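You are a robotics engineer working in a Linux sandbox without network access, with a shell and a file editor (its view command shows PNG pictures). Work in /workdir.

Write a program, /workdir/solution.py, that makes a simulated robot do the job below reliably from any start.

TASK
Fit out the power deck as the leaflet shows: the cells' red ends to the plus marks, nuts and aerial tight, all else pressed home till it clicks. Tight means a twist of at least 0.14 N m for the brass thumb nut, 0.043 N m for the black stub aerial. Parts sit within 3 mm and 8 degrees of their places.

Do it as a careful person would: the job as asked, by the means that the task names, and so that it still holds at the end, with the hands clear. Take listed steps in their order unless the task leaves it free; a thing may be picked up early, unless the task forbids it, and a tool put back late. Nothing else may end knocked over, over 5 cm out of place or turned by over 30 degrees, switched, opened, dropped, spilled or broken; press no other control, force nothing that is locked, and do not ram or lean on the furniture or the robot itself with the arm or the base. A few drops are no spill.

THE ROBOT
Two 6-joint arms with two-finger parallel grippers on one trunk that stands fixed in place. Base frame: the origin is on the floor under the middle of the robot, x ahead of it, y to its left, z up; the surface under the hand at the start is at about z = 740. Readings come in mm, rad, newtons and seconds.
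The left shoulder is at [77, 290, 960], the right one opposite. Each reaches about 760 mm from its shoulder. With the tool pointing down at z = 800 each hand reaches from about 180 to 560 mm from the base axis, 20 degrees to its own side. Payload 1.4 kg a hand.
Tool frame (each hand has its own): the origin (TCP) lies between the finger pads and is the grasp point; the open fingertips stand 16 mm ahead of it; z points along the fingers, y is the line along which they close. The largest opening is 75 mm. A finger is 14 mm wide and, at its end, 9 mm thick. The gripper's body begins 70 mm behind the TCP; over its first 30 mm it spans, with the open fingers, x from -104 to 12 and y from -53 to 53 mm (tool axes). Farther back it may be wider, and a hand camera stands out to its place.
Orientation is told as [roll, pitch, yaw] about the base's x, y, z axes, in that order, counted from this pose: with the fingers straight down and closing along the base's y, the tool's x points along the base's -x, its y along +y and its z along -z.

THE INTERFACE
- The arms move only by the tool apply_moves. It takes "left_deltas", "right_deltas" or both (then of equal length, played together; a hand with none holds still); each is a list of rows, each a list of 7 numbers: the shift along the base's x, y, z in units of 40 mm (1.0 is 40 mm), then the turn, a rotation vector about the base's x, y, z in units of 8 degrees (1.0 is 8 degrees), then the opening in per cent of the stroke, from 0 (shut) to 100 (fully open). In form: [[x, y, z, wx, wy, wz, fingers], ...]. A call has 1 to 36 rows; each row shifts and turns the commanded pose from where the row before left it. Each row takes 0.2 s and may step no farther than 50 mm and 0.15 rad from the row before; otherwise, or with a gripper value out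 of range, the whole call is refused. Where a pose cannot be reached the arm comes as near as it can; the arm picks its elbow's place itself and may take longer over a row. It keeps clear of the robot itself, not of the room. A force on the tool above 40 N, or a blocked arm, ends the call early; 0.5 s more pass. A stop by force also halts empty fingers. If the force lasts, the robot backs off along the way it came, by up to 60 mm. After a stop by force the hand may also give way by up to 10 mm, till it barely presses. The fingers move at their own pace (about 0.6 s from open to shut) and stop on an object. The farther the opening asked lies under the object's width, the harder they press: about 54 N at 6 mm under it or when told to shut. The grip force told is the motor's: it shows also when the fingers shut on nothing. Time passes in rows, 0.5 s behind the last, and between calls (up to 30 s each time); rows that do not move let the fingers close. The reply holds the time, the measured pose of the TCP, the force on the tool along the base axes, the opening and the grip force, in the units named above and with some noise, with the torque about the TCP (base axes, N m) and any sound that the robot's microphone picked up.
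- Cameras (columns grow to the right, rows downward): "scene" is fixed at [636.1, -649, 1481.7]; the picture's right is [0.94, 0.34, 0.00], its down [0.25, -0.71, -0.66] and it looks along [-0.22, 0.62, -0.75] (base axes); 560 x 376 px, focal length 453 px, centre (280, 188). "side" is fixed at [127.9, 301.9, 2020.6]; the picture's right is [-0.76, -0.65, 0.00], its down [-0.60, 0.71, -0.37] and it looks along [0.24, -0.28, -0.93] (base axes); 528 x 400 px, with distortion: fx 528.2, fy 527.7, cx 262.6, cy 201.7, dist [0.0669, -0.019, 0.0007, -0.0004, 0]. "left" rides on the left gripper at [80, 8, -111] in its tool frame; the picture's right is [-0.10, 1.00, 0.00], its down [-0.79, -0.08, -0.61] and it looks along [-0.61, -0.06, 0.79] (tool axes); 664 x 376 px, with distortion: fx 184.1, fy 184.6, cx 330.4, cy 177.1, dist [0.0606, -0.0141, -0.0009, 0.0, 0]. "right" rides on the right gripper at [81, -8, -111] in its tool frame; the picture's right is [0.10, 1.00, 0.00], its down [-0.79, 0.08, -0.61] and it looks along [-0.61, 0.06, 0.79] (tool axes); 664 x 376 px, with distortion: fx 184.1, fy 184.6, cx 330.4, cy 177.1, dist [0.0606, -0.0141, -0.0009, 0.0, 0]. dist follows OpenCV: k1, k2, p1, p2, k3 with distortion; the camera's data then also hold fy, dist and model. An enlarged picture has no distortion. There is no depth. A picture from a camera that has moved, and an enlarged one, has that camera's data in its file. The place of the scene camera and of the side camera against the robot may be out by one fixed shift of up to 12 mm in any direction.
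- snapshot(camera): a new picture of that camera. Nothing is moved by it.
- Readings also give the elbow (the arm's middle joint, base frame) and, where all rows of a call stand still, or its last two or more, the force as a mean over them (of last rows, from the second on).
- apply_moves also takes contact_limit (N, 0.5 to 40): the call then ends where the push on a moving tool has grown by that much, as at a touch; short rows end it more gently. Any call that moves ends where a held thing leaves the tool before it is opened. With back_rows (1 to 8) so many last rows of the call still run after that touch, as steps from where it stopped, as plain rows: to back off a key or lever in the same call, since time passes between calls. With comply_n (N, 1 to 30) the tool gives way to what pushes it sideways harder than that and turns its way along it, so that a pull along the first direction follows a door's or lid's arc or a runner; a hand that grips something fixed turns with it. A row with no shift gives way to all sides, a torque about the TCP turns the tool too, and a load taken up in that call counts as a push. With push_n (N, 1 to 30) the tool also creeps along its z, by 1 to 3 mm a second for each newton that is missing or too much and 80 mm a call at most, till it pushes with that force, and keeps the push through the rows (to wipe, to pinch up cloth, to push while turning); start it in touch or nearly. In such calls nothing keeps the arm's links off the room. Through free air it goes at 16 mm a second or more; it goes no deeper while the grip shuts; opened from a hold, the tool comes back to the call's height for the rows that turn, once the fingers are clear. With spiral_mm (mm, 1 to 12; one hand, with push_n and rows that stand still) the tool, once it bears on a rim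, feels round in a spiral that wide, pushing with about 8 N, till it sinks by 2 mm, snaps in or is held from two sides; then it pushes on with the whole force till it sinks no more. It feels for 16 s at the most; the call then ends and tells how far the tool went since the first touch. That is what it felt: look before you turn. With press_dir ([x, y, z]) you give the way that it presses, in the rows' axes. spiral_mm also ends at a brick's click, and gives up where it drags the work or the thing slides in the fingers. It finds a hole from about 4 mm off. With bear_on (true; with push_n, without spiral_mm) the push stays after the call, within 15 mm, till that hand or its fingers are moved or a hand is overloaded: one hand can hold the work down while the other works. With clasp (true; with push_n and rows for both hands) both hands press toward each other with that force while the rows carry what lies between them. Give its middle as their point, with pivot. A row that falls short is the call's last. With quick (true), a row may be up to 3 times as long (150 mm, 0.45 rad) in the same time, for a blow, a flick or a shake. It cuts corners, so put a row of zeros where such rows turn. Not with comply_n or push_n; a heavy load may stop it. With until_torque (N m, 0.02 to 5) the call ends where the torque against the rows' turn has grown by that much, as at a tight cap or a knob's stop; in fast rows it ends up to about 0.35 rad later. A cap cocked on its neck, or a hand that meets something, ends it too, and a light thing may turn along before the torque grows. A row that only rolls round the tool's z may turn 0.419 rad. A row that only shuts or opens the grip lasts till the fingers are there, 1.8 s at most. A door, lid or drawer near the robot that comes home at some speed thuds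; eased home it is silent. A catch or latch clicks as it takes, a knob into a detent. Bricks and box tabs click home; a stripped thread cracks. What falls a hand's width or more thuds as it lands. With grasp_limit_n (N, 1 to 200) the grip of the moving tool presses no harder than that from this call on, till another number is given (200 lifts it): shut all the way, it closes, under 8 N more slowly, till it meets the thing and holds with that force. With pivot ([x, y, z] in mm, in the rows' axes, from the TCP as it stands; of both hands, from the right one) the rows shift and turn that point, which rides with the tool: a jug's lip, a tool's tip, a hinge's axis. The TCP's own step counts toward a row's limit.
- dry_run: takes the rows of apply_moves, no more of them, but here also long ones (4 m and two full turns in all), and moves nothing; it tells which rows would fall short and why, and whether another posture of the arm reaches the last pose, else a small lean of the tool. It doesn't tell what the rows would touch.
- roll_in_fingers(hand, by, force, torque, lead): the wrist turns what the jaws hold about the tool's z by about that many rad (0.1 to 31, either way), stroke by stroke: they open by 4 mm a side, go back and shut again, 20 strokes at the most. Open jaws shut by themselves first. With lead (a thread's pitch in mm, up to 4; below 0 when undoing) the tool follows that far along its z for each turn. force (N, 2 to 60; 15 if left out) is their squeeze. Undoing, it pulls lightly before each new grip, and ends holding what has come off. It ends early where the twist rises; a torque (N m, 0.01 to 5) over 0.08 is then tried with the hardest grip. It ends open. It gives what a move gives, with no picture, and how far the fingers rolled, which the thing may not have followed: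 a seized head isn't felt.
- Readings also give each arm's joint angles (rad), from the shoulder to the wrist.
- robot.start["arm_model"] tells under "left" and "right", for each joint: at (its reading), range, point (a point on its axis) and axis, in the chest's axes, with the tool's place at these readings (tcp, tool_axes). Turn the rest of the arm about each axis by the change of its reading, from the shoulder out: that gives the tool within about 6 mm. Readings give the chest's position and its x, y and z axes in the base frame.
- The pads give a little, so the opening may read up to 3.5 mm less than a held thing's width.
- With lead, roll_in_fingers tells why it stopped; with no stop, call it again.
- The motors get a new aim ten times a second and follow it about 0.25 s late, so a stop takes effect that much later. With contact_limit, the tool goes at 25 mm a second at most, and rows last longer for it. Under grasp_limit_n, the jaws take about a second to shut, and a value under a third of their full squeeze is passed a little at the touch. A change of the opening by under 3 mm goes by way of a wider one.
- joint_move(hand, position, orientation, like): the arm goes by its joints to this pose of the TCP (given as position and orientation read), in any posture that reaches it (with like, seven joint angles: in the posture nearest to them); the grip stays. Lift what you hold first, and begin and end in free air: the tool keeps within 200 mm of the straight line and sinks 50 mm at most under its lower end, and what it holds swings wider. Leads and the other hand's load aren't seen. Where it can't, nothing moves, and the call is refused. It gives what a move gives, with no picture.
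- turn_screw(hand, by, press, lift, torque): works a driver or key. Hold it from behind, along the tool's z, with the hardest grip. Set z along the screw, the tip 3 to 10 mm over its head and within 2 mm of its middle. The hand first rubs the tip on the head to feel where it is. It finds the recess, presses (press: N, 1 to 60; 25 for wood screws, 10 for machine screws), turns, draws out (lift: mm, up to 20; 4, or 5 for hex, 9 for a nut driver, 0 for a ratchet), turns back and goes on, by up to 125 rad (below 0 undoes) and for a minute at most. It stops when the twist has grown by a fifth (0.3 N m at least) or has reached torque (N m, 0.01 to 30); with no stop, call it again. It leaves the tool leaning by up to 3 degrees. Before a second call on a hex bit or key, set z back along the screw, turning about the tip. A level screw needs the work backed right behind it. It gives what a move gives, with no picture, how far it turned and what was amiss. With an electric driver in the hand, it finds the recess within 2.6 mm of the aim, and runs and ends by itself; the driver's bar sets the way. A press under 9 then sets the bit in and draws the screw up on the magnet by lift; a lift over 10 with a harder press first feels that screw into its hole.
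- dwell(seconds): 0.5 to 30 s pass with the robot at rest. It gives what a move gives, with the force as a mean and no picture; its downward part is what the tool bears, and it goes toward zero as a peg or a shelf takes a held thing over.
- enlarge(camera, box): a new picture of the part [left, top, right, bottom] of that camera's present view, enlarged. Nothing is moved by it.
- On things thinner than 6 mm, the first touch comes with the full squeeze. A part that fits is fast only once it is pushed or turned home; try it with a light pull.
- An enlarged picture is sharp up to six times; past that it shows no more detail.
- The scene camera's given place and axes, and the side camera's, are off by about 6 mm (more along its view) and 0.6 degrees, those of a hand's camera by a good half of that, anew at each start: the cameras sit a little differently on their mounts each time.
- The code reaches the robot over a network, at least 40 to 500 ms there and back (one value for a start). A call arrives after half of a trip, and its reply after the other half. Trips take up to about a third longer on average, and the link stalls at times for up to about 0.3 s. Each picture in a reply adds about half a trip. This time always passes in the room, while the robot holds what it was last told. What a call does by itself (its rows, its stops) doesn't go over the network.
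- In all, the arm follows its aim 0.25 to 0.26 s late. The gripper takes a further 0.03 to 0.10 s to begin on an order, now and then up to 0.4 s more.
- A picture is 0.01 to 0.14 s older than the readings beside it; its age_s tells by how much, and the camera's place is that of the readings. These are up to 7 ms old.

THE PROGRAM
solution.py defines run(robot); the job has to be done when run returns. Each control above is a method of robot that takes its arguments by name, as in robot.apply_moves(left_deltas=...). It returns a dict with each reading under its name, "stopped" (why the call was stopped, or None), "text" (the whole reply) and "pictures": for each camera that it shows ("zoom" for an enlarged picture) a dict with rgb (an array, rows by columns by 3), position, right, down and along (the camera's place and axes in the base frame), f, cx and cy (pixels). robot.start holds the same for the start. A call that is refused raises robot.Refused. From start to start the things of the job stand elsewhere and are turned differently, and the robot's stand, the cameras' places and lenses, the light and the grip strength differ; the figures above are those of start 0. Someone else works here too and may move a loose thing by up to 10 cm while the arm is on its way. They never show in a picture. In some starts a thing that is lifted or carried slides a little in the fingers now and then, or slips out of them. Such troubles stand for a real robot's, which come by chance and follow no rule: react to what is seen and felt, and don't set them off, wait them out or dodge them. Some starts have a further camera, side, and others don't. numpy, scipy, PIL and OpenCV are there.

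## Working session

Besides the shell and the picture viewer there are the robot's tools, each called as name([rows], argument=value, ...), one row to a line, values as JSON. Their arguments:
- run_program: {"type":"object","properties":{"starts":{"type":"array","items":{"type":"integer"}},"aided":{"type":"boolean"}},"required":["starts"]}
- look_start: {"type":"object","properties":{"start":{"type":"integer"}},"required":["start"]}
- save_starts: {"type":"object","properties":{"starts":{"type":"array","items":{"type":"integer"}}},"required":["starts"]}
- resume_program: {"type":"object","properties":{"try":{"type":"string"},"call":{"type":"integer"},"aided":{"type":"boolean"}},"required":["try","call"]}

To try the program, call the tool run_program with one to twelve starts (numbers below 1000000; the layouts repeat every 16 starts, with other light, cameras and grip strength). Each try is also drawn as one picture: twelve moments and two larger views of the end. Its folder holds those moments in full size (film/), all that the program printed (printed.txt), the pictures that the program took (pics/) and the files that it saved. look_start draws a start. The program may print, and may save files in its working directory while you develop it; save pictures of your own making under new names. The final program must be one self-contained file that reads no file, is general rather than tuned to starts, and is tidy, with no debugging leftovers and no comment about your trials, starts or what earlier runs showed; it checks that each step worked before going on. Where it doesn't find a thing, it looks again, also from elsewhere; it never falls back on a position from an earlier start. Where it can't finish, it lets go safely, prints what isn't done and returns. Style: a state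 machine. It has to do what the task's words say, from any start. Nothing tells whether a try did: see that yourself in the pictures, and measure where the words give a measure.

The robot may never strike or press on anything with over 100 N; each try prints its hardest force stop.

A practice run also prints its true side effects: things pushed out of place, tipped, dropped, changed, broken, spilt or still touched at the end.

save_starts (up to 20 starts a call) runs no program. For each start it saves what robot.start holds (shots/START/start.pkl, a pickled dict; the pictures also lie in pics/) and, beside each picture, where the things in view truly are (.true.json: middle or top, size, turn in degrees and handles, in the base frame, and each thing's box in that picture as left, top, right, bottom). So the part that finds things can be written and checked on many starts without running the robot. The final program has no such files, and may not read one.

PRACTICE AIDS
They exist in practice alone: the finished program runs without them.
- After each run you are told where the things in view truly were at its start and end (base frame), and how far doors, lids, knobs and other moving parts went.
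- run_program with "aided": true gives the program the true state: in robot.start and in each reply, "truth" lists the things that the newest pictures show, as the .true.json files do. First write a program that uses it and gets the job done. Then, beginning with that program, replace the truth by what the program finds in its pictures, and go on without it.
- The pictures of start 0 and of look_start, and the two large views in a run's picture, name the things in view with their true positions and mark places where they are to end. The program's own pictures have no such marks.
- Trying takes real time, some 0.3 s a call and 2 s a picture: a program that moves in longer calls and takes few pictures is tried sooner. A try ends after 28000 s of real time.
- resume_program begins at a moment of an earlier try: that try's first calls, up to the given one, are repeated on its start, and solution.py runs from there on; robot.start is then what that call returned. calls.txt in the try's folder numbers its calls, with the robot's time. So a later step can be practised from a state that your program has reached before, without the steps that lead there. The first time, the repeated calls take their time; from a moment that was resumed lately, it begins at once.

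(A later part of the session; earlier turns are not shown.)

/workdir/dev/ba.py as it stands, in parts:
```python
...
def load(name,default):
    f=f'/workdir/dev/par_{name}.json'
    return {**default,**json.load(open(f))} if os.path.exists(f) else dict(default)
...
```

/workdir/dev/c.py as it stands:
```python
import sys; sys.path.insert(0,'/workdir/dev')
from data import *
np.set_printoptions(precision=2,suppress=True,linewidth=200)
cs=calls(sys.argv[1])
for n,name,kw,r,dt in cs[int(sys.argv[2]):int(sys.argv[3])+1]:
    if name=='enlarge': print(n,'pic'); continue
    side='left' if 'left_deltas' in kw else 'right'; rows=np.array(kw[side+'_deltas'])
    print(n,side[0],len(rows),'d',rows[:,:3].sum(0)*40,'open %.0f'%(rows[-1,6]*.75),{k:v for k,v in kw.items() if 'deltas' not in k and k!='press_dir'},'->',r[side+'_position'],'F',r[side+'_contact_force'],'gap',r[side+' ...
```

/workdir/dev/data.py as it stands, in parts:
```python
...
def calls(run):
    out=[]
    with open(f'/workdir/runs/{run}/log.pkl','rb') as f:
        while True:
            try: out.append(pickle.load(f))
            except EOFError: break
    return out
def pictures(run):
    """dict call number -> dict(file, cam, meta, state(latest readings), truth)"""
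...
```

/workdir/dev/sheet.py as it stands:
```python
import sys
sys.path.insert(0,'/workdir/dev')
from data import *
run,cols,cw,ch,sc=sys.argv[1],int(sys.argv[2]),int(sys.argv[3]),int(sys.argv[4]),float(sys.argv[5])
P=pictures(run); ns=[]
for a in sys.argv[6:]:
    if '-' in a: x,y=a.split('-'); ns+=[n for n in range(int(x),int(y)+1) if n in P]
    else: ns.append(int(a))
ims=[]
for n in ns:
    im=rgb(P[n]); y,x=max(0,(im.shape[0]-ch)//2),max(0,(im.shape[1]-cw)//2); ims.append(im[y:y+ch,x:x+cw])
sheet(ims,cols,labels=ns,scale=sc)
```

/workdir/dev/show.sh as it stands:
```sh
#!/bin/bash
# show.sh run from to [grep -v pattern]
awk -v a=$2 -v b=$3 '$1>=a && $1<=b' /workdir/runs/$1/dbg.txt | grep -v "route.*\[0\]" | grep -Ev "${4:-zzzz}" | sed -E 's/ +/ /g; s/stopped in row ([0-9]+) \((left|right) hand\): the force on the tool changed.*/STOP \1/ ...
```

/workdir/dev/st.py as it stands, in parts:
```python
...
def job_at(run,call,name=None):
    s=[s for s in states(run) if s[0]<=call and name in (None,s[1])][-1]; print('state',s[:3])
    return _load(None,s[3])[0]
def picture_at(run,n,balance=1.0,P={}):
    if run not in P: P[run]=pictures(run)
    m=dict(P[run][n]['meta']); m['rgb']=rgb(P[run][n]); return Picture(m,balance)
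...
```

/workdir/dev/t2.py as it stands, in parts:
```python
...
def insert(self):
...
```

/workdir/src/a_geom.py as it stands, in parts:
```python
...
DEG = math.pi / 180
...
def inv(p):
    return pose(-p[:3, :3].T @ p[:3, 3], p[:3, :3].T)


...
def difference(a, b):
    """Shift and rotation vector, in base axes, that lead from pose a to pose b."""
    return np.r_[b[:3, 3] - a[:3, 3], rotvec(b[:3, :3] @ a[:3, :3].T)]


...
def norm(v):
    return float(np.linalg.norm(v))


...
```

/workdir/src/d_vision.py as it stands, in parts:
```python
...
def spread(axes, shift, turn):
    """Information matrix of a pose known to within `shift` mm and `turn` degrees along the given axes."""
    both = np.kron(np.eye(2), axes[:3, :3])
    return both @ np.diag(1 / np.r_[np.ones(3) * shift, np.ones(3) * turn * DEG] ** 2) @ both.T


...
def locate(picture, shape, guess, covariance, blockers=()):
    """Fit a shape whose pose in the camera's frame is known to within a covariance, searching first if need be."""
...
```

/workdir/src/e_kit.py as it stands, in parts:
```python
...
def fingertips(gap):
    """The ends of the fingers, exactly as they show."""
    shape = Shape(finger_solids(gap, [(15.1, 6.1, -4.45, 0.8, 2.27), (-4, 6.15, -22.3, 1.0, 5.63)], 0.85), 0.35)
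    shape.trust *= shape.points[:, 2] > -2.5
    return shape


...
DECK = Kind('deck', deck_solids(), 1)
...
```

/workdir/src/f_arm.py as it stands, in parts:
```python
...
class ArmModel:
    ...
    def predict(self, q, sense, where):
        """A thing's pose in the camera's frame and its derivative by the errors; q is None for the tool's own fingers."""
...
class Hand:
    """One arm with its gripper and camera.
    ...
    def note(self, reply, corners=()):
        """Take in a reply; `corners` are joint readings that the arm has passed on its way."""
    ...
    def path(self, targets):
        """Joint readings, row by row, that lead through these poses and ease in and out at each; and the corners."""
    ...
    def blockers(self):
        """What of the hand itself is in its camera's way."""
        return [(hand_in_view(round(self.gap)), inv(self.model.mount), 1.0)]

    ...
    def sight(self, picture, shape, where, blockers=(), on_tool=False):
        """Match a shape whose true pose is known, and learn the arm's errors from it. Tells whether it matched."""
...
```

View /workdir/pics/m.png

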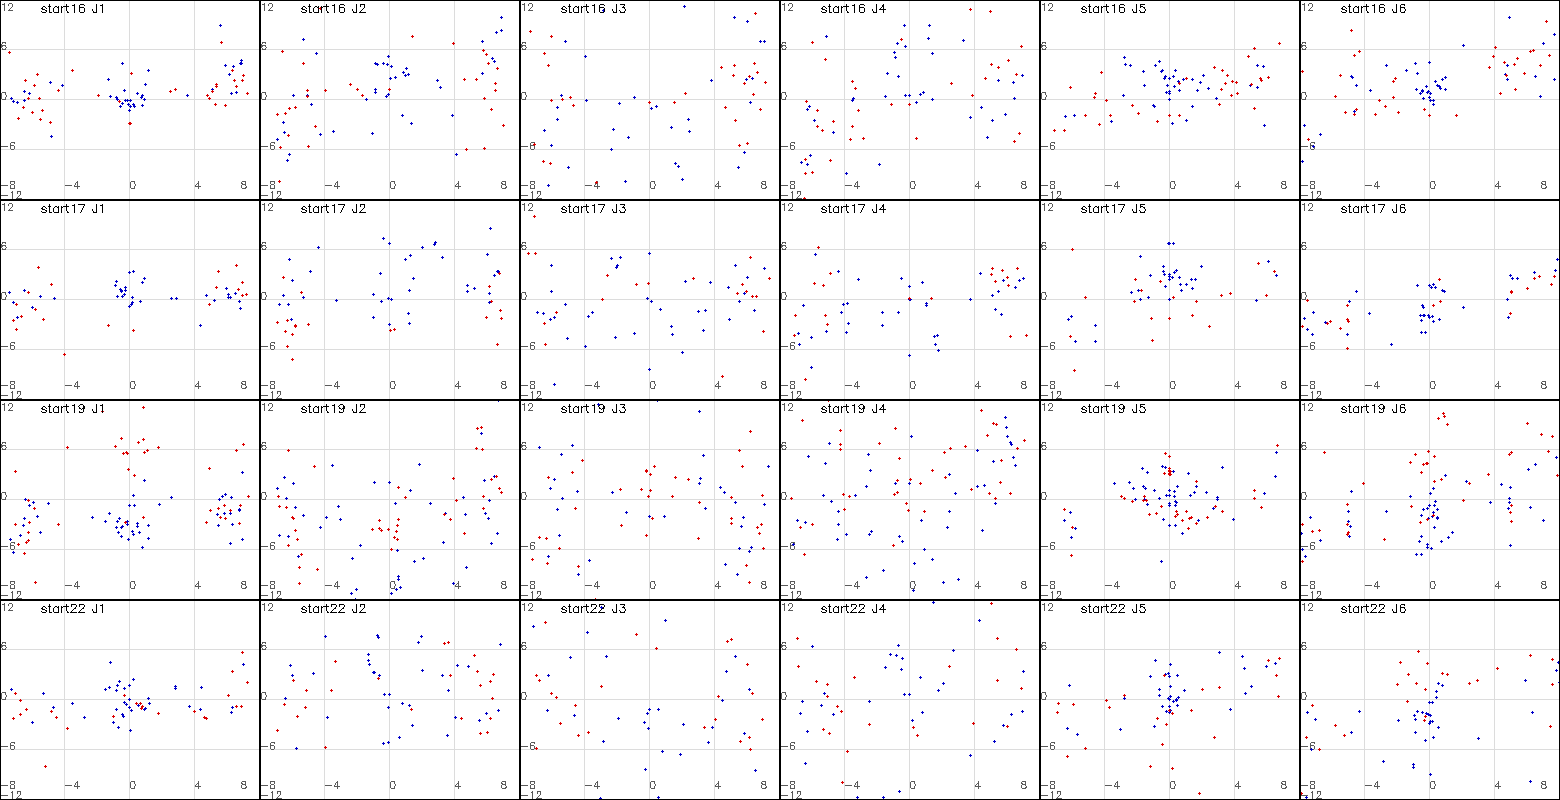

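```bash
cd /workdir; W=170 dev/show.sh 017_start19 395 520 'sight|drift|said|observe' | head -75; python3 dev/c.py 017_start19 425 445
```

```text
397 held 0.74 0.96 [-0.05 -0.07 0.1 0.09 0.01 0.08] 16.3
397 align [ 1.31 -0.25 0.42 0.1 -0.53 -0.03]
402 held 0.68 0.94 [-0.21 0.05 0.22 0.03 -0.17 -0.09] 16.3
402 align [-0.08 0.64 -0.11 0.17 -0.21 -0.19]
408 advance True [0.42 0.42 3.88] [-0.05 0.09 0.25] F [-2.62 -2.68 -0.7 ] lag [-0.43 -0.16 -0.05] gap 16.3 ['STOP 2
409 push 5 [0.91 0.72 3.37] [-0.05 0.09 0.25] F [-1.53 -1.43 5.38] lag [-0.93 -0.46 0. ] gap 16.3 
410 push 9 [0.43 0.5 2.15] [-0.11 0.21 0.33] F [-0.22 -1.06 8.54] lag [-0.33 -0.48 0. ] gap 16.3 
411 push 13 [ 0.08 0.56 -2.78] [-0.13 0.34 0.23] F [ 0.19 -0.73 10.42] lag [-0.31 -0.43 0. ] gap 16.3 ['heard: snap']
412 push 18 [-0.75 0.51 -4.27] [-0. 0.73 0.38] F [ 0.46 -0.96 16.87] lag [ 0.4 -0.35 0.01] gap 16.3 
413 push 24 [-1.4 0.68 -5.17] [0.01 1. 0.39] F [ 1.96 -1.26 23.58] lag [ 1. -0.47 0.01] gap 16.3 
414 push 30 [-3.75 -0.86 -6.71] [-0.05 1.57 0.4 ] F [ 2.18 -2.32 28.48] lag [ 3.12 1. -0. ] gap 16.3 
417 result cell 0.83 [-0.02 0.2 -0.31] [-0.85 0.54 0.42]
417 == choose t 1174.9
417 route left [4, 0]
418 TROUBLE Blocked('the arm fell short')
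418 == choose t 1185.4
422 == choose t 1193.3
424 plan clamp right tilt 7.5 cost 2.29 seat (-88, 0, 23.6) spare 2.4 width 16.0 [ 0.69 0. 19.75]
426 close 0.81 1.0 [-2.67 0.69 1.52 -0.4 0.24 1.68] lowest -2.53
430 pick short [-0.41 1.29 -0.33] gap 14.8 [-2.8 0.5 0.7]
431 route right [5, 0, 0]
433 held 0.91 0.99 [ 0.53 0.02 -1.13 -0.04 0.9 -0.14] 14.8
433 align [ 2.09 0.85 -13.17 -0.11 -1.24 -0.59]
438 held 0.97 0.98 [-0.12 0.08 -0.32 -0.43 -0.26 0.06] 14.8
438 align [-0.66 0.07 0.29 -0.17 -0.01 -0.35]
443 held 0.95 1.0 [-0.01 0.04 -0.23 -0.26 0.23 0.08] 14.8
443 align [ 0.95 0.65 0.89 -0.32 -0.33 -0.26]
448 held 0.93 0.99 [ 0.02 0.02 -0.09 -0.14 0.08 0.05] 14.8
448 align [ 0.95 0.72 0.41 -0.05 -0.32 -0.3 ]
453 advance False [-0.13 1.15 0.41] [ 0.1 -0.04 0.29] F [-0.2 -0.3 0.2] lag [ 0.2 -1.23 -1.36] gap 14.8 
454 push 5 [-0.03 0.91 -1.93] [0.12 0.08 0.36] F [-0.26 1.51 5.49] lag [ 0.3 -0.74 0.01] gap 14.8 ['heard: snap']
455 push 9 [ 0. 0.57 -2.54] [0. 0.07 0.5 ] F [0.7 0.94 9.36] lag [ 0.09 -0.75 0.01] gap 14.8 
456 push 13 [ 0.26 0.37 -3.24] [-0.07 -0.02 0.45] F [ 0.81 0.36 13.6 ] lag [-0.11 -0.46 0.01] gap 14.8 
457 push 18 [ 0.52 0.02 -3.97] [-0.07 0.06 0.48] F [ 0.67 1.13 17.19] lag [-0.31 -0.17 0. ] gap 14.8 
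458 push 24 [ 0.62 -0. -4.8 ] [-0.06 0.06 0.6 ] F [ 1.2 0.78 22.72] lag [-0.22 0.12 -0. ] gap 14.8 
459 push 30 [ 2.33 -1.43 -7.43] [-0.49 -0.42 0.66] F [ 2.21 -0.39 27.62] lag [-2.02 1.3 -0. ] gap 14.8 
462 result clamp 1.0 [-0.27 0.03 0.35] [0.09 0.37 0.54]
462 == choose t 1261.9
462 route right [8, 0]
463 TROUBLE Blocked('the arm fell short')
463 == choose t 1268.9
465 plan charger right tilt 0.0 cost 0.5 seat [72. 33. 9.7] spare 1.1 width 13.9 [-7. 0. 25.9]
467 close 0.28 0.52 [-9.38 9.5 0.31 1.82 3.32 -2.51] lowest 3.33
467 == choose t 1278.4
516 == choose t 1411.9
425 r 9 d [  80.05  -10.25 -170.81] open 27 {} -> [566.7, -314.2, 794.7] F [-2.4, 0.5, -0.1] gap 26.9 0.0  
426 pic
427 r 3 d [ -0.27   3.03 -18.81] open 27 {} -> [566.4, -311.6, 774.7] F [-4.5, -0.7, 0.0] gap 26.9 0.0  
428 r 1 d [ 0.19  1.22 -0.23] open 27 {} -> [566.4, -310.1, 774.5] F [0.0, -0.1, 0.0] gap 26.9 0.0  
429 r 6 d [  1.76   1.05 -15.48] open 27 {'contact_limit': 6} -> [569.0, -309.6, 758.2] F [-2.2, -0.2, -0.1] gap 26.9 0.0  
430 r 1 d [0. 0. 0.] open 0 {} -> [570.0, -309.8, 758.1] F [-2.8, 0.5, 0.7] gap 14.8 53.9  
431 r 3 d [ 0.43 -0.21 30.  ] open 0 {} -> [568.9, -309.1, 785.5] F [0.8, -0.6, -0.8] gap 14.8 54.2  
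432 r 25 d [-243.08  389.82   28.49] open 0 {} -> [324.9, 80.9, 818.3] F [0.9, 1.4, 0.7] gap 14.8 53.9  
433 pic
434 r 2 d [  0.87   0.8  -12.36] open 0 {} -> [327.1, 81.7, 806.2] F [0.2, -0.2, 0.0] gap 14.8 54.1  
435 r 1 d [-0.1  -0.04 -0.68] open 0 {} -> [327.1, 81.5, 804.1] F [-0.9, -1.4, 0.3] gap 14.8 53.8  
436 r 1 d [-0.04  0.06  0.58] open 0 {} -> [327.1, 81.5, 804.1] F [-1.6, -1.3, 0.0] gap 14.8 53.8  
437 r 1 d [-0.04  0.06  0.58] open 0 {} -> [327.1, 81.7, 804.5] F [-0.5, -0.4, 0.5] gap 14.8 54.2  
438 pic
439 r 1 d [ 0.09 -0.28 -0.81] open 0 {} -> [327.4, 81.7, 804.5] F [2.4, 2.3, -0.1] gap 14.8 54.1  
440 r 1 d [-0.44 -0.    0.21] open 0 {} -> [327.2, 81.6, 804.2] F [1.0, 1.2, 0.1] gap 14.8 53.8  
441 r 1 d [-0.4   0.05  0.35] open 0 {} -> [325.7, 80.8, 803.1] F [1.3, 1.5, -1.2] gap 14.8 54.1  
442 r 1 d [0.43 0.65 1.04] open 0 {} -> [325.4, 81.4, 803.7] F [0.0, 0.3, -0.9] gap 14.8 54.3  
443 pic
444 r 1 d [ 0.24 -0.38 -1.77] open 0 {} -> [327.9, 82.9, 803.9] F [1.5, 0.3, -0.1] gap 14.8 53.7  
445 r 1 d [-0.84 -0.56  0.4 ] open 0 {} -> [327.0, 82.5, 803.8] F [1.0, 2.1, -1.2] gap 14.8 54.1  
```

```bash
cd /workdir; for r in runs/016_* runs/017_*; do echo $r; grep -E -B3 -A2 "span" $r/dbg.txt | grep -Ev "sight|drift|said|^--" | sed -E 's/ +/ /g' | cut -c1-130; grep -E "result thumb" $r/dbg.txt | awk '{printf "%s:%s ", $1, $0}' | sed -E 's/result thumb nut//g; s/ +/ /g; s/\[[^]]*\] ([0-9]+:)/\1/g' | cut -c1-420; echo; done
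```

```text
runs/016_start17
108:108 0.03 [0.87 1. 5.92] 181:181 0.33 [-0.05 -4.65 -6.85] [ 1.37 -3.68 -0.07] 

runs/016_start24

runs/017_start16
185 stir [ 3.24 -2.42 12.63] [-0.07 -0.35 -0.19] F [-0.64 -1.48 1.6 ] lag [-2.02 0.82 -4.77] gap 20.3 
186 advance True [ 3.85 -2.24 12.86] [-0.07 -0.42 -0.41] F [-0.3 0.01 1.2 ] lag [-1.46 -0.19 -2.99] gap 20.3 ['stopped in row 4 (r
186 span -1.9 2.1
188 first a -1.803 lag [ 0.66 0.26 -1.03] -0.0073 T [0.0, 0.01, 0.01] F [ 0.5 -0.2 0. ] gap 20.9 19.4 
323 advance True [0.15 0.09 4.52] [ 0.29 -0.4 -0.08] F [-3.59 -3.41 -1.5 ] lag [-0.31 0.32 -0.39] gap 20.0 ['stopped in row 2 (lef
323 span -1.8 2.2
325 first a -1.794 lag [ 0.1 -0.91 -2.28] -0.0048 T [0.02, 0.0, 0.05] F [ 1.6 -1.9 0.5] gap 20.6 18.6 
192:192 0.05 [ 0.87 -0.7 1.42] 201:201 0.04 [ 0.43 -0.41 3.37] 210:210 0.03 [-0.43 0.96 -8.56] 219:219 0.04 [ 0.12 0.52 -7.51] 228:228 0.04 [-0.34 0.84 -8.21] 237:237 0.03 [-0.29 0.81 -8.15] 246:246 0.05 [-0.05 0.59 -7.65] 255:255 0.05 [-1.19 0.59 10.38] 264:264 0.05 [-0.96 0.55 8.95] 273:273 0.05 [-1.14 0.65 9.23] 282:282 0.02 [ 1.86 -0.97 -7.62] 291:291 0.01 [ 1.96 -1.29 -6.15] 300:300 0.03 [-0.55 -0.06 -8.65] 329:

runs/017_start17
128 advance True [0.9 0.84 2.95] [-0.17 -0.05 0.2 ] F [-1.25 -1.97 -0.6 ] lag [-1.56 0.06 -0.32] gap 20.4 ['stopped in row 2 (left
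128 span -1.6 2.4
130 first a -1.552 lag [ 0.9 -0.02 -1.77] -0.0060 T [-0.06, 0.03, 0.06] F [ 1.2 -1.7 1. ] gap 21.0 17.8 
220 advance True [0.59 0.16 4.72] [ 0.08 -0.42 0.18] F [-3.32 -0.92 -1.7 ] lag [-0.42 -0.17 -0.13] gap 20.2 ['stopped in row 2 (le
220 span -1.2 0.4
222 first a -1.187 lag [-0.61 -0.48 -1.21] -0.0094 T [-0.04, 0.0, 0.03] F [ 1.1 -1.1 3.9] gap 20.8 17.6 
134:134 0.54 [-0.2 -0.12 3.14] 143:143 0.52 [-0.03 0.01 2.14] 152:152 0.51 [-0.15 -0.15 1.28] 161:161 0.52 [-0.05 0.08 0.39] 170:170 0.62 [0.14 0.21 0.06] 192:192 0.65 [ 0.03 0.11 -0.53] 226:226 0.56 [0.26 0.05 4.56] 235:235 0.59 [ 0.32 -0.17 3.25] 244:244 0.54 [ 0.24 -0. 3.9 ] 253:253 0.53 [0.24 0.01 3.4 ] 262:262 0.52 [ 0.31 -0.19 2.77] 271:271 0.47 [ 0.26 -0.02 2.3 ] 280:280 0.55 [ 0.24 -0.07 2.25] 289:289 0.52 [ 

runs/017_start19
157 advance True [0.33 0.57 3.25] [-0.01 -0.07 -0.08] F [0.91 1.39 0.9 ] lag [-0.72 -0.31 -0.26] gap 20.3 ['stopped in row 2 (left
157 span -1.8 2.2
159 first a -1.790 lag [ 0.06 -1.03 -1.47] -0.0089 T [0.04, 0.04, 0.07] F [ 1.3 -1.4 4.8] gap 20.6 18.6 
276 advance True [0.28 0.52 4.73] [-0.1 0.21 0.02] F [-0.1 0.2 0.4] lag [-0.24 -0.44 -0.05] gap 20.4 ['stopped in row 2 (right han
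276 span -1.9 2.1
278 first a -1.789 lag [ 0.1 0.36 -0.69] -0.0102 T [-0.09, -0.02, 0.01] F [-1. -0.2 6.4] gap 21.0 18.8 
163:163 0.58 [-0.17 0.07 4.54] 172:172 0.55 [-0.05 0.17 3.76] 181:181 0.69 [-0.27 -0.14 2.74] 190:190 0.6 [-0.04 0.17 1.9 ] 199:199 0.67 [-0.09 0.05 0.89] 221:221 0.68 [0.02 0.09 0.6 ] 236:236 0.67 [-0.12 -0.04 0.4 ] 282:282 0.66 [ 0.41 -0.19 4.68] 291:291 0.65 [ 0.27 -0. 3.59] 300:300 0.6 [ 0.31 -0. 2.95] 309:309 0.68 [-0. 0.02 2. ] 318:318 0.64 [0.31 0.02 1. ] 340:340 0.76 [-0.12 0.1 0.85] [-0.27 0.53 0.11] 

runs/017_start22
149 advance True [-1.3 0.39 3.61] [ 0.41 -0.01 0.15] F [0.18 2.94 1.3 ] lag [ 0.97 1.06 -0.71] gap 20.3 ['stops so far: 1, the har
149 span -1.9 2.1
151 first a -1.798 lag [ 1.81 0.23 -0.77] -0.0003 T [-0.04, 0.07, 0.06] F [ 0.8 -3.5 10.8] gap 20.8 19.1 ['stops so far: 1, the ha
251 advance True [ 0.95 -1.68 4.52] [-0.2 -0.15 0.04] F [-0.21 0.98 1.2 ] lag [-1.03 0.81 -0.34] gap 20.5 ['stops so far: 1, the h
251 span -2.4 1.6
253 first a -2.389 lag [ 2.29 -0.33 -1.67] -0.0096 T [-0.01, 0.03, 0.0] F [1. 1.3 2.6] gap 20.8 17.0 ['stops so far: 1, the hardes
155:155 0.72 [-0.13 0.06 4.81] 164:164 0.71 [-0.07 0.02 3.69] 173:173 0.65 [-0.1 0.04 2.73] 182:182 0.74 [-0.22 0.06 1.88] 191:191 0.71 [ 0.03 -0.1 0.68] 213:213 0.68 [-0. 0.08 0.27] 257:257 0.35 [-2.15 0.98 2.64] 266:266 0.27 [-2.03 1. 3.33] 275:275 0.03 [ 1.52 -0.7 3.41] 284:284 0.03 [ 1.32 -0.6 3.64] 293:293 0.02 [ 2.09 -0.79 -0.12] 302:302 0.02 [ 1.67 -0.65 1.22] 311:311 0.03 [ 2.46 -0.9 -0.16] 320:320 0.02 [ 1.3
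```

```bash
cd /workdir; python3 - <<'E'
import sys,glob,os,collections,re; sys.path.insert(0,'dev')
from data import *
H=collections.Counter(); S=collections.Counter(); keys=collections.Counter()
for r in sorted(glob.glob('runs/01[3-7]*')):
    try: cs=calls(os.path.basename(r))
    except Exception as e: continue
    for n,name,kw,rep,dt in cs[1:]:
        keys.update(rep.keys())
        if 'heard' in rep: H[repr(rep['heard'])]+=1
        if rep.get('stopped'): S[re.sub(r'[-\d.]+','#',rep['stopped'])[:260]]+=1
print(H); print(list(keys))
for k,v in S.most_common(): print(v,k)
E
grep -E "tell|stroke|grip|step|hard" runs/017_start19/dbg.txt | grep -v said | sed -n '14,44p' | sed -E 's/ +/ /g' | cut -c1-150
```

```text
Counter({"'snap'": 5, "'pop'": 2, "'thud'": 1, "'thud, thud'": 1})
['stopped', 'text', 't', 'left_position', 'left_orientation', 'left_contact_force', 'left_wrist_torque', 'left_finger_gap', 'left_grip_force', 'left_joint angles', 'left_elbow', 'right_position', 'right_orientation', 'right_contact_force', 'right_wrist_torque', 'right_finger_gap', 'right_grip_force', 'right_joint angles', 'right_elbow', "left joints allow a turn about the tool's z of", 'chest position', 'chest axes', 'pictures', 'left_mean force', 'right_mean force', '6.09 times; it has an f, cx and cy of its own', '1.39 times; it has an f, cx and cy of its own', '3.43 times; it has an f, cx and cy of its own', '6.03 times; it has an f, cx and cy of its own', "right joints allow a turn about the tool's z of", '2.65 times; it has an f, cx and cy of its own', '2.44 times; it has an f, cx and cy of its own', '4.57 times; it has an f, cx and cy of its own', '5.05 times; it has an f, cx and cy of its own', '2.39 times; it has an f, cx and cy of its own', '3.11 times; it has an f, cx and cy of its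 own', '3.44 times; it has an f, cx and cy of its own', '2.60 times; it has an f, cx and cy of its own', '2.21 times; it has an f, cx and cy of its own', '2.56 times; it has an f, cx and cy of its own', '3.15 times; it has an f, cx and cy of its own', '2.59 times; it has an f, cx and cy of its own', '2.53 times; it has an f, cx and cy of its own', '3.38 times; it has an f, cx and cy of its own', '3.29 times; it has an f, cx and cy of its own', '3.76 times; it has an f, cx and cy of its own', '3.32 times; it has an f, cx and cy of its own', '3.02 times; it has an f, cx and cy of its own', '2.54 times; it has an f, cx and cy of its own', '2.55 times; it has an f, cx and cy of its own', '2.49 times; it has an f, cx and cy of its own', '3.03 times; it has an f, cx and cy of its own', '2.71 times; it has an f, cx and cy of its own', '2.51 times; it has an f, cx and cy of its own', '2.50 times; it has an f, cx and cy of its own', '3.86 times; it has an f, cx and cy of its own', 'stopped in row 10 (right hand)', '3.61 times; it has an f, cx and cy of its own', 'stopped in row 9 (right hand)', '4.03 times; it has an f, cx and cy of its own', 'stopped in row 3 (right hand)', '3.91 times; it has an f, cx and cy of its own', 'stopped in row 4 (right hand)', 'stopped in row 8 (right hand)', '2.94 times; it has an f, cx and cy of its own', '2.20 times; it has an f, cx and cy of its own', '2.68 times; it has an f, cx and cy of its own', '4.78 times; it has an f, cx and cy of its own', '4.50 times; it has an f, cx and cy of its own', '3.13 times; it has an f, cx and cy of its own', '3.49 times; it has an f, cx and cy of its own', '3.26 times; it has an f, cx and cy of its own', '2.26 times; it has an f, cx and cy of its own', '2.47 times; it has an f, cx and cy of its own', '3.90 times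; it has an f, cx and cy of its own', '3.22 times; it has an f, cx and cy of its own', '3.27 times; it has an f, cx and cy of its own', '2.79 times; it has an f, cx and cy of its own', '3.71 times; it has an f, cx and cy of its own', '3.24 times; it has an f, cx and cy of its own', '2.69 times; it has an f, cx and cy of its own', '3.56 times; it has an f, cx and cy of its own', '2.70 times; it has an f, cx and cy of its own', '3.59 times; it has an f, cx and cy of its own', '4.04 times; it has an f, cx and cy of its own', '3.37 times; it has an f, cx and cy of its own', '3.67 times; it has an f, cx and cy of its own', '3.51 times; it has an f, cx and cy of its own', '2.63 times; it has an f, cx and cy of its own', '3.45 times; it has an f, cx and cy of its own', '2.82 times; it has an f, cx and cy of its own', '2.28 times; it has an f, cx and cy of its own', '4.43 times; it has an f, cx and cy of its own', '4.88 times; it has an f, cx and cy of its own', '6.04 times; it has an f, cx and cy of its own', '2.45 times; it has an f, cx and cy of its own', '2.78 times; it has an f, cx and cy of its own', '3.14 times; it has an f, cx and cy of its own', '3.79 times; it has an f, cx and cy of its own', '4.73 times; it has an f, cx and cy of its own', '4.11 times; it has an f, cx and cy of its own', '3.66 times; it has an f, cx and cy of its own', '3.39 times; it has an f, cx and cy of its own', 'stopped in row 3 (left hand)', 'stopped in row 2 (left hand)', '4.07 times; it has an f, cx and cy of its own', '6.00 times; it has an f, cx and cy of its own', 'fingers rolled', 'strokes', '2.57 times; it has an f, cx and cy of its own', '3.58 times; it has an f, cx and cy of its own', 'heard', '2.72 times; it has an f, cx and cy of its own', '3.01 times; it has an f, cx and cy of its own',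 '2.99 times; it has an f, cx and cy of its own', '4.67 times; it has an f, cx and cy of its own', '4.96 times; it has an f, cx and cy of its own', '4.75 times; it has an f, cx and cy of its own', '4.74 times; it has an f, cx and cy of its own', '4.53 times; it has an f, cx and cy of its own', '3.04 times; it has an f, cx and cy of its own', '2.19 times; it has an f, cx and cy of its own', '4.40 times; it has an f, cx and cy of its own', '2.75 times; it has an f, cx and cy of its own', '2.24 times; it has an f, cx and cy of its own', '3.57 times; it has an f, cx and cy of its own', '2.37 times; it has an f, cx and cy of its own', '2.89 times; it has an f, cx and cy of its own', '2.81 times; it has an f, cx and cy of its own', '3.89 times; it has an f, cx and cy of its own', '3.82 times; it has an f, cx and cy of its own', '3.17 times; it has an f, cx and cy of its own', '2.76 times; it has an f, cx and cy of its own', '2.52 times; it has an f, cx and cy of its own', '5.15 times; it has an f, cx and cy of its own', '3.18 times; it has an f, cx and cy of its own', '3.78 times; it has an f, cx and cy of its own', '2.83 times; it has an f, cx and cy of its own', 'stopped in row 4 (left hand)', '3.21 times; it has an f, cx and cy of its own', '4.60 times; it has an f, cx and cy of its own', '4.58 times; it has an f, cx and cy of its own', '2.41 times; it has an f, cx and cy of its own', '3.52 times; it has an f, cx and cy of its own', '2.35 times; it has an f, cx and cy of its own', '2.58 times; it has an f, cx and cy of its own', '3.72 times; it has an f, cx and cy of its own', '2.36 times; it has an f, cx and cy of its own', '3.40 times; it has an f, cx and cy of its own', '3.60 times; it has an f, cx and cy of its own', '3.55 times; it has an f, cx and cy of its own', '3.00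 times; it has an f, cx and cy of its own', '3.16 times; it has an f, cx and cy of its own', 'stopped in row 5 (left hand)', '3.68 times; it has an f, cx and cy of its own', '3.53 times; it has an f, cx and cy of its own', 'stopped in row 6 (right hand)', '5.64 times; it has an f, cx and cy of its own', 'stopped in row 5 (right hand)', 'stopped in row 2 (right hand)', '5.94 times; it has an f, cx and cy of its own', '5.79 times; it has an f, cx and cy of its own', '5.76 times; it has an f, cx and cy of its own', '5.80 times; it has an f, cx and cy of its own', '5.84 times; it has an f, cx and cy of its own', '5.83 times; it has an f, cx and cy of its own', '5.85 times; it has an f, cx and cy of its own', '5.88 times; it has an f, cx and cy of its own', '5.81 times; it has an f, cx and cy of its own', '5.93 times; it has an f, cx and cy of its own', '5.82 times; it has an f, cx and cy of its own', '4.69 times; it has an f, cx and cy of its own', '5.10 times; it has an f, cx and cy of its own', '4.71 times; it has an f, cx and cy of its own', 'stopped in row 7 (left hand)', '4.63 times; it has an f, cx and cy of its own', '2.48 times; it has an f, cx and cy of its own', '2.97 times; it has an f, cx and cy of its own', '2.98 times; it has an f, cx and cy of its own', '2.80 times; it has an f, cx and cy of its own', '3.06 times; it has an f, cx and cy of its own', '2.77 times; it has an f, cx and cy of its own', '3.80 times; it has an f, cx and cy of its own', '4.32 times; it has an f, cx and cy of its own', 'left hand out of reach, approached as far as the arm can', '2.29 times; it has an f, cx and cy of its own', '5.14 times; it has an f, cx and cy of its own', '2.27 times; it has an f, cx and cy of its own', '3.84 times; it has an f, cx and cy of its own', '2.46 times; it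 has an f, cx and cy of its own', '3.12 times; it has an f, cx and cy of its own', '2.88 times; it has an f, cx and cy of its own', '3.65 times; it has an f, cx and cy of its own', '3.41 times; it has an f, cx and cy of its own', '3.42 times; it has an f, cx and cy of its own', '3.83 times; it has an f, cx and cy of its own', '2.67 times; it has an f, cx and cy of its own', '5.99 times; it has an f, cx and cy of its own', '6.02 times; it has an f, cx and cy of its own', '5.89 times; it has an f, cx and cy of its own', '5.90 times; it has an f, cx and cy of its own', 'stopped in row 13 (left hand)', '6.01 times; it has an f, cx and cy of its own', '5.87 times; it has an f, cx and cy of its own', '5.86 times; it has an f, cx and cy of its own', '2.73 times; it has an f, cx and cy of its own', '2.62 times; it has an f, cx and cy of its own', '3.96 times; it has an f, cx and cy of its own', '2.61 times; it has an f, cx and cy of its own', '2.92 times; it has an f, cx and cy of its own', '3.34 times; it has an f, cx and cy of its own', '4.16 times; it has an f, cx and cy of its own', '2.96 times; it has an f, cx and cy of its own', '2.38 times; it has an f, cx and cy of its own', '3.19 times; it has an f, cx and cy of its own', '5.65 times; it has an f, cx and cy of its own', '5.47 times; it has an f, cx and cy of its own', '5.46 times; it has an f, cx and cy of its own', '5.51 times; it has an f, cx and cy of its own', '5.48 times; it has an f, cx and cy of its own', '5.38 times; it has an f, cx and cy of its own', 'stopped in row 9 (left hand)', '5.95 times; it has an f, cx and cy of its own', '5.77 times; it has an f, cx and cy of its own', '5.74 times; it has an f, cx and cy of its own', '4.47 times; it has an f, cx and cy of its own', '4.83 times; it has an f, cx and cy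 of its own', '4.55 times; it has an f, cx and cy of its own', '4.56 times; it has an f, cx and cy of its own', '4.68 times; it has an f, cx and cy of its own', '4.84 times; it has an f, cx and cy of its own', '4.45 times; it has an f, cx and cy of its own', '4.49 times; it has an f, cx and cy of its own', '4.51 times; it has an f, cx and cy of its own', '4.48 times; it has an f, cx and cy of its own', '4.17 times; it has an f, cx and cy of its own', '4.26 times; it has an f, cx and cy of its own', '2.84 times; it has an f, cx and cy of its own', '2.95 times; it has an f, cx and cy of its own', 'right hand out of reach, approached as far as the arm can', '3.08 times; it has an f, cx and cy of its own', '4.01 times; it has an f, cx and cy of its own', '2.85 times; it has an f, cx and cy of its own', '4.00 times; it has an f, cx and cy of its own', '3.88 times; it has an f, cx and cy of its own', '2.93 times; it has an f, cx and cy of its own', '3.20 times; it has an f, cx and cy of its own', 'stops so far', '3.23 times; it has an f, cx and cy of its own', '5.97 times; it has an f, cx and cy of its own', '5.91 times; it has an f, cx and cy of its own', '5.73 times; it has an f, cx and cy of its own', '5.75 times; it has an f, cx and cy of its own', '5.72 times; it has an f, cx and cy of its own', '4.65 times; it has an f, cx and cy of its own', '5.01 times; it has an f, cx and cy of its own', 'stopped in row 1 (left hand)', '5.09 times; it has an f, cx and cy of its own']
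29 stopped in row # (left hand): the force on the tool changed by as much as was asked; the commanded pose now lies on the row's line, as far along as the tool got
25 stopped in row # (right hand): the force on the tool changed by as much as was asked; the commanded pose now lies on the row's line, as far along as the tool got
5 stopped in row # (left hand): the torque grew by the amount asked; the commanded pose is now the measured one
3 stopped in row # (left hand): the held thing left the tool; the commanded pose is now the measured one
2 the grip shut on nothing
2 stopped in row # (right hand): the torque grew by the amount asked; the commanded pose is now the measured one
1 stopped in row # (right hand): the force on the tool passed its limit at # N (the readings are from after the stop); the commanded pose is now the measured one
192 stroke a -1.798 lag [-0.93 -0.96 1.27] -0.0007 T [0.08, 0.08, 0.05] F [ 0.8 -1.4 2.4] gap 20.8 13.6 
195 grip a 2.189 lag [ 0.39 -1.04 2.17] 0.0120 T [-0.1, -0.02, -0.02] F [-2.1 3.2 0. ] gap 21.1 14.7 
196 stroke a -1.797 lag [ 0.15 -1.05 1.2 ] -0.0013 T [-0.1, 0.0, 0.04] F [-0.1 0. -1. ] gap 21.1 14.1 
200 grip a 2.187 lag [0.83 0.15 1.36] 0.0137 T [-0.05, -0.01, 0.01] F [-0.8 -0.2 -0.1] gap 21.0 14.2 
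201 stroke a -1.800 lag [-1.6 -1.5 0.71] 0.0010 T [-0.12, -0.06, 0.04] F [-0.8 -1. 0.7] gap 20.9 12.8 
204 grip a 2.188 lag [-0.22 -0.16 1.7 ] 0.0106 T [-0.03, 0.05, -0.03] F [-0.8 -0.5 -1.3] gap 21.2 14.8 
205 stroke a 1.725 lag [0. 0. 0.] 0.0000 T [0.02, 0.0, -0.03] F [ 1.4 -1.2 1. ] gap 21.2 14.8 ['stopped in row 5 (left hand): the torque grew by the a
206 hard a 1.724 lag [-0.2 -0.2 0. ] 0.0010 T [-0.1, -0.06, -0.04] F [-0.6 -0.1 0. ] gap 20.5 53.0 
207 step a 1.706 lag [ 1.12 -0.16 -0.22] -0.0104 T [0.15, 0.13, 0.02] F [ 1.6 -1.9 -0.8] gap 20.5 52.6 
208 step a 1.683 lag [ 1.02 -0.75 0.27] -0.0182 T [0.02, 0.07, 0.08] F [-0.9 0.6 -0.3] gap 20.5 53.3 
209 step a 1.658 lag [ 1.43 -0.45 0.04] -0.0221 T [0.08, 0.07, 0.09] F [-1.1 1.1 -0.6] gap 20.5 53.4 
210 step a 1.622 lag [ 0.72 -0.82 0.02] -0.0162 T [0.14, 0.08, 0.08] F [ 0.4 -0.6 -0.3] gap 20.5 53.2 
211 step a 1.598 lag [ 0.95 -0.64 0. ] -0.0226 T [0.13, 0.09, 0.08] F [0. 0.9 0.4] gap 20.5 52.9 
212 step a 1.567 lag [ 1.19 -0.46 0.23] -0.0216 T [-0.02, 0.06, 0.09] F [-2.3 1.8 -0.3] gap 20.5 52.8 
213 step a 1.539 lag [ 1.08 -0.33 0.26] -0.0236 T [0.01, 0.09, 0.15] F [-1.6 1.5 0.5] gap 20.5 53.5 
214 step a 1.507 lag [ 0.97 -0.42 0.6 ] -0.0216 T [-0.04, 0.11, 0.12] F [-1.7 1.3 0.4] gap 20.5 53.0 
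215 step a 1.481 lag [ 0.98 -0.28 0.02] -0.0257 T [0.0, 0.05, 0.12] F [-2.3 1.1 1.4] gap 20.5 53.2 
216 step a 1.453 lag [ 1.04 -0.19 0.56] -0.0278 T [0.22, 0.12, 0.1] F [ 1.7 -1.4 0.1] gap 20.5 52.9 
217 step a 1.422 lag [ 0.81 -0.61 0.3 ] -0.0267 T [0.01, 0.05, 0.14] F [-2.2 1. -0.5] gap 20.5 52.6 
218 step a 1.397 lag [ 0.71 -0.77 0.52] -0.0317 T [0.02, 0.03, 0.15] F [-1.7 0.8 0.2] gap 20.5 53.1 
222 grip a 2.199 lag [-0.02 -0.48 -0.61] 0.0004 T [-0.07, -0.01, -0.04] F [-1.1 2. 0.4] gap 20.9 14.2 
223 stroke a 2.101 lag [0. 0. 0.] 0.0000 T [0.01, -0.02, -0.03] F [ 0.8 -0.4 1.2] gap 20.8 14.5 ['stopped in row 3 (left hand): the torque grew by the
224 hard a 2.100 lag [ 0.2 0.1 -0.1] 0.0011 T [-0.11, -0.04, -0.01] F [-1.4 2. -0.3] gap 20.0 52.9 
225 step a 2.091 lag [ 0.52 0.53 -1.06] -0.0197 T [-0.08, -0.11, 0.12] F [-1.5 0.9 0.8] gap 20.0 52.3 
226 step a 2.071 lag [-0.08 0.09 -1.13] -0.0312 T [0.01, -0.04, 0.18] F [-1.7 0.6 0.3] gap 20.0 53.0 
227 step a 2.045 lag [ 0.01 0.37 -1.27] -0.0340 T [0.04, -0.11, 0.19] F [ 0.4 -1.3 1.4] gap 20.0 52.6 
228 step a 2.014 lag [ 0.03 0.22 -1.24] -0.0329 T [0.0, -0.01, 0.19] F [-2.2 0.8 0.7] gap 20.0 53.0 
229 step a 1.982 lag [ 0.22 0.54 -1.09] -0.0308 T [-0.02, -0.02, 0.19] F [-2.4 1.3 0.5] gap 20.0 52.5 
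230 step a 1.956 lag [ 0.07 0.14 -1.05] -0.0352 T [0.22, 0.12, 0.2] F [ 0.5 -1.1 3.7] gap 20.0 52.9 
231 step a 1.929 lag [ 0.66 0.73 -0.88] -0.0376 T [0.02, -0.16, 0.22] F [-1.9 0.4 1.1] gap 20.0 52.9 
232 step a 1.900 lag [ 0.02 0.04 -0.93] -0.0403 T [0.22, 0.12, 0.18] F [-1. -0.4 1.7] gap 20.0 52.9 
```

```bash
cd /workdir; W=150 dev/show.sh 017_start16 0 55 'said|drift|route'; python3 dev/sheet.py 017_start16 2 664 376 1 28 30 2>&1 | tail -1
```

```text
2 deck left 0.49 0.8 1518
4 sight left score 0.99 308 [ 0.94 -4.36 1.08] [0.33 0.08 0.11]
6 sight left score 0.98 307 [-0.01 -0.02 -0.09] [0.16 0.03 0.1 ]
9 sight left score 0.83 1439 [-7.07 -3.88 -6.48] [ 0.18 -1.08 -1.2 ]
11 sight left score 0.90 1617 [-1.42 -2.5 0.72] [-0.34 0.16 0.41]
13 sight left score 0.84 1499 [-1.29 0.28 0.67] [ 0.01 -0.09 -0.33]
15 sight left score 0.86 1609 [-1.86 -0.37 1.23] [ 0.14 -0.42 -0.15]
17 sight left score 0.90 1540 [ 2.68 -1.72 -0.1 ] [-0. 0.05 0.31]
19 sight left score 0.87 1556 [-1.86 -0.78 0.58] [ 0.03 -0.3 -0.11]
21 sight left score 0.79 1580 [ 0.08 -0.1 1.72] [-0.09 0.05 0.06]
21 errors left 113 [0.97 1. 1.02] [-18.04 -13.13 -1.47 -0.07 -1.09 0.86 -0.38 -0.01 0.77 -0.94 1.5 -1.09 0.61 -0.16 4.03 1.33 -0.03 0.01 -0. -0.03 -0.
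23 sight right score 0.94 303 [-0.1 0.49 -0.88] [-0.19 0.26 -0.11]
25 sight right score 0.98 306 [0.01 0.05 0.15] [-0.13 0.08 -0.1 ]
28 sight right score 0.51 1501 [ 7.35 -0.98 9.29] [-0.42 5.47 7.33]
30 sight right score 0.48 1449 [ -3.48 -24.31 1.22] [-1.02 1.19 2.33]
32 sight right score 0.47 1409 [ 11.2 -15.48 -3.33] [ 5.73 -1.74 3.95]
34 sight right score 0.54 1396 [ 4.91 -15.64 -0.56] [ 3.47 -1.97 3.19]
36 sight right score 0.43 1603 [ 3.32 -2.87 -6.87] [ 0.43 -2.73 0.72]
38 sight right score 0.54 1536 [ 2.67 -7.1 -5.39] [1.86 0.98 2.33]
41 sight right score 0.74 1109 [-5.84 8.69 -6.81] [ 3.38 -1.1 2.12]
43 sight right score 0.47 1620 [ 0.92 1.96 -8.65] [ 0.19 -0.56 1.13]
45 sight right score 0.53 1517 [-0.2 1.3 -3.18] [-0.98 -1.05 0.82]
47 sight right score 0.53 1513 [-3.43 1.8 -5.53] [ 0.63 -0.91 -0.82]
49 sight right score 0.72 1539 [2.59 3.44 1.8 ] [ 0.8 -1.79 2.34]
51 sight right score 0.90 1440 [0.75 6.63 3.08] [ 2.44 -0.84 3.25]
51 errors right 108 [0.98 1.01 1.01] [-2.38 22.66 13.71 -4.95 -0.29 0.27 -0.27 -3.86 2.91 0.58 1.88 -2.47 1.68 -0.99 -1.6 0.52 -0.1 -0.01 0.02 -0.04 0
53 sight right score 0.53 1599 [1.15 1.39 5.75] [ 0.14 0. -0.65]
53 observe right [ 0. 110. -8.] [('driver', 0.92), ('receiver', 0.92), ('stand', 0.8), ('driver', 0.77)]
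55 sight right score 0.77 1649 [ 2.56 -5.22 -7.63] [ 0.69 -2.49 1.37]
55 observe right [ 0. -110. -8.] [('red fuse', 1.0), ('thumb nut', 0.86), ('arming link', 0.46)]
```

```bash
cd /workdir; cat > dev/cal.py <<'E'
exec(open('/workdir/dev/st.py').read())
import time
class R: pass
def first_sightings(run):
    cs=calls(run); P=pictures(run); r=R(); r.start=pickle.load(open('/workdir/shots/0/start.pkl','rb'))
    pics=r.start['pictures']; r.start=dict(cs[0][3]); 
    for c in r.start['pictures']: r.start['pictures'][c]=dict(r.start['pictures'][c],rgb=np.zeros((376,664,3),np.uint8))
    job=job_at(run,10**6); deck=job.bench.deck
    for side in ('left','right'):
        h=Hand(r,side); ns=[n for n in P if P[n]['cam']==side and n<60]
        for n in ns:
            p=picture_at(run,n); h.note(P[n]['state'])
            if abs(h.gap-46)<2 or abs(h.gap-26)<2 and norm(h.reading[:3,3]-r.start[side+'_position'])<5:
                if norm(h.reading[:3,3]-r.start[side+'_position'])<5: h.sight(p,fingertips(h.gap),np.eye(4),on_tool=True); continue
            if p.f<250: continue
            guess,slopes=h.model.predict(h.q,h.sense,deck); cov=slopes@h.model.covariance@slopes.T+np.linalg.inv(spread(guess,.6,.2))
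            yield side,n,p,guess,cov,h
if __name__=='__main__':
  for run in sys.argv[1:]:
    for side,n,p,guess,cov,h in first_sightings(run):
        t=time.time(); f=locate(p,DECK.shape,guess,cov,h.blockers()); d=difference(guess,f.pose)
        print(run,side,n,'%.2f'%f.score,d[:3],d[3:]/DEG,'maha %.1f'%math.sqrt(d@np.linalg.solve(cov,d)),'%.1fs'%(time.time()-t),np.sqrt(np.diag(cov))/[1,1,1,DEG,DEG,DEG] if n<30 else '')
E
python3 dev/cal.py 017_start16
```

```text
state (600, 'search', 'cell')
017_start16 left 1 0.90 [ 0.31  1.13 -1.74] [ 2.1  -1.2  -0.84] maha 1.2 1.6s [37.44 42.35 27.34  3.67  3.22  3.62]
017_start16 left 2 0.81 [-0.01  1.14 -1.47] [ 1.97 -1.04 -0.78] maha 1.1 1.5s [37.44 42.35 27.34  3.67  3.22  3.62]
017_start16 left 9 0.83 [-2.64  2.75 -0.28] [ 2.29 -1.16 -1.01] maha 1.3 1.7s [35.64 33.88 31.95  2.8   4.    4.02]
017_start16 left 11 0.89 [ 1.08 -2.08 -0.25] [-2.56  0.49 -0.09] maha 1.3 2.0s [38.24 36.6  28.28  2.61  4.12  3.82]
017_start16 left 13 0.84 [-3.11  6.08  2.05] [ 2.15 -1.12 -1.56] maha 1.4 2.0s [37.16 36.01 28.68  3.57  3.96  3.  ]
017_start16 left 15 0.87 [ -4.95 -13.    -2.28] [-0.81 -2.09 -1.05] maha 1.4 1.8s [32.42 43.02 27.8   3.44  3.14  3.9 ]
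017_start16 left 17 0.90 [ 0.73 -6.75 -0.78] [ 3.15  0.54 -0.65] maha 1.6 1.9s [41.05 33.07 33.1   3.13  3.31  4.04]
017_start16 left 19 0.87 [-5.45  5.14 -0.87] [ 2.62 -0.92 -0.95] maha 1.4 1.7s [36.07 38.19 26.35  3.29  4.    3.39]
017_start16 left 21 0.81 [5.19 4.17 0.51] [-2.42 -0.43 -0.78] maha 1.3 1.8s [39.37 32.28 32.77  2.77  3.92  4.  ]
017_start16 right 23 0.00 [0. 0. 0.] [0. 0. 0.] maha 0.0 0.0s [32.23 38.08 31.17  3.71  3.16  3.58]
017_start16 right 25 0.00 [0. 0. 0.] [0. 0. 0.] maha 0.0 0.0s [32.23 38.08 31.17  3.71  3.16  3.58]
017_start16 right 28 0.49 [ 15.18   7.88 -14.46] [2.93 2.96 6.33] maha 3.1 2.0s [34.56 30.73 29.26  3.25  3.6   3.83]
017_start16 right 30 0.83 [11.69  5.89 -0.86] [-1.15 -0.47  5.39] maha 2.1 2.0s 
017_start16 right 32 0.61 [14.22  8.57 -5.38] [-2.43 -2.45  3.81] maha 1.9 1.6s 
017_start16 right 34 0.89 [12.43  8.9   3.67] [-1.07 -1.2   5.35] maha 2.2 1.6s 
017_start16 right 36 0.90 [13.45  3.23 -3.49] [ 0.27 -0.19  6.18] maha 2.0 1.9s 
017_start16 right 38 0.55 [13.26 17.04 -5.63] [-1.81  1.73  9.44] maha 3.2 1.8s 
017_start16 right 41 0.90 [0.48 7.3  4.12] [-1.9  -1.84  5.59] maha 2.4 1.6s 
017_start16 right 43 0.86 [12.99  9.74  0.99] [-0.19 -0.81  6.4 ] maha 2.1 1.9s 
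017_start16 right 45 0.50 [10.34  4.82  8.82] [2.57 0.58 6.65] maha 2.8 2.0s 
017_start16 right 47 0.83 [ 9.65 -6.22 -2.85] [ 1.57 -2.17  5.45] maha 2.1 1.9s 
017_start16 right 49 0.90 [-8.87 11.43  7.95] [-2.3  -3.69  3.5 ] maha 2.3 1.9s 
017_start16 right 51 0.90 [-10.49   9.18   2.1 ] [-3.16 -4.55  3.13] maha 2.2 1.9s 
017_start16 right 53 0.90 [15.23 12.64  6.81] [-1.52 -1.41  5.75] maha 2.1 1.8s 
017_start16 right 55 0.90 [ 7.29 -1.48  0.13] [-1.67 -0.36  6.46] maha 2.1 1.6s 
017_start16 right 57 0.94 [ 3.18  6.72 -0.01] [-1.39 -0.63  6.32] maha 2.0 1.6s 
017_start16 right 59 0.91 [ 5.  14.4  1. ] [-1.17 -0.54  6.24] maha 2.0 1.4s 
```

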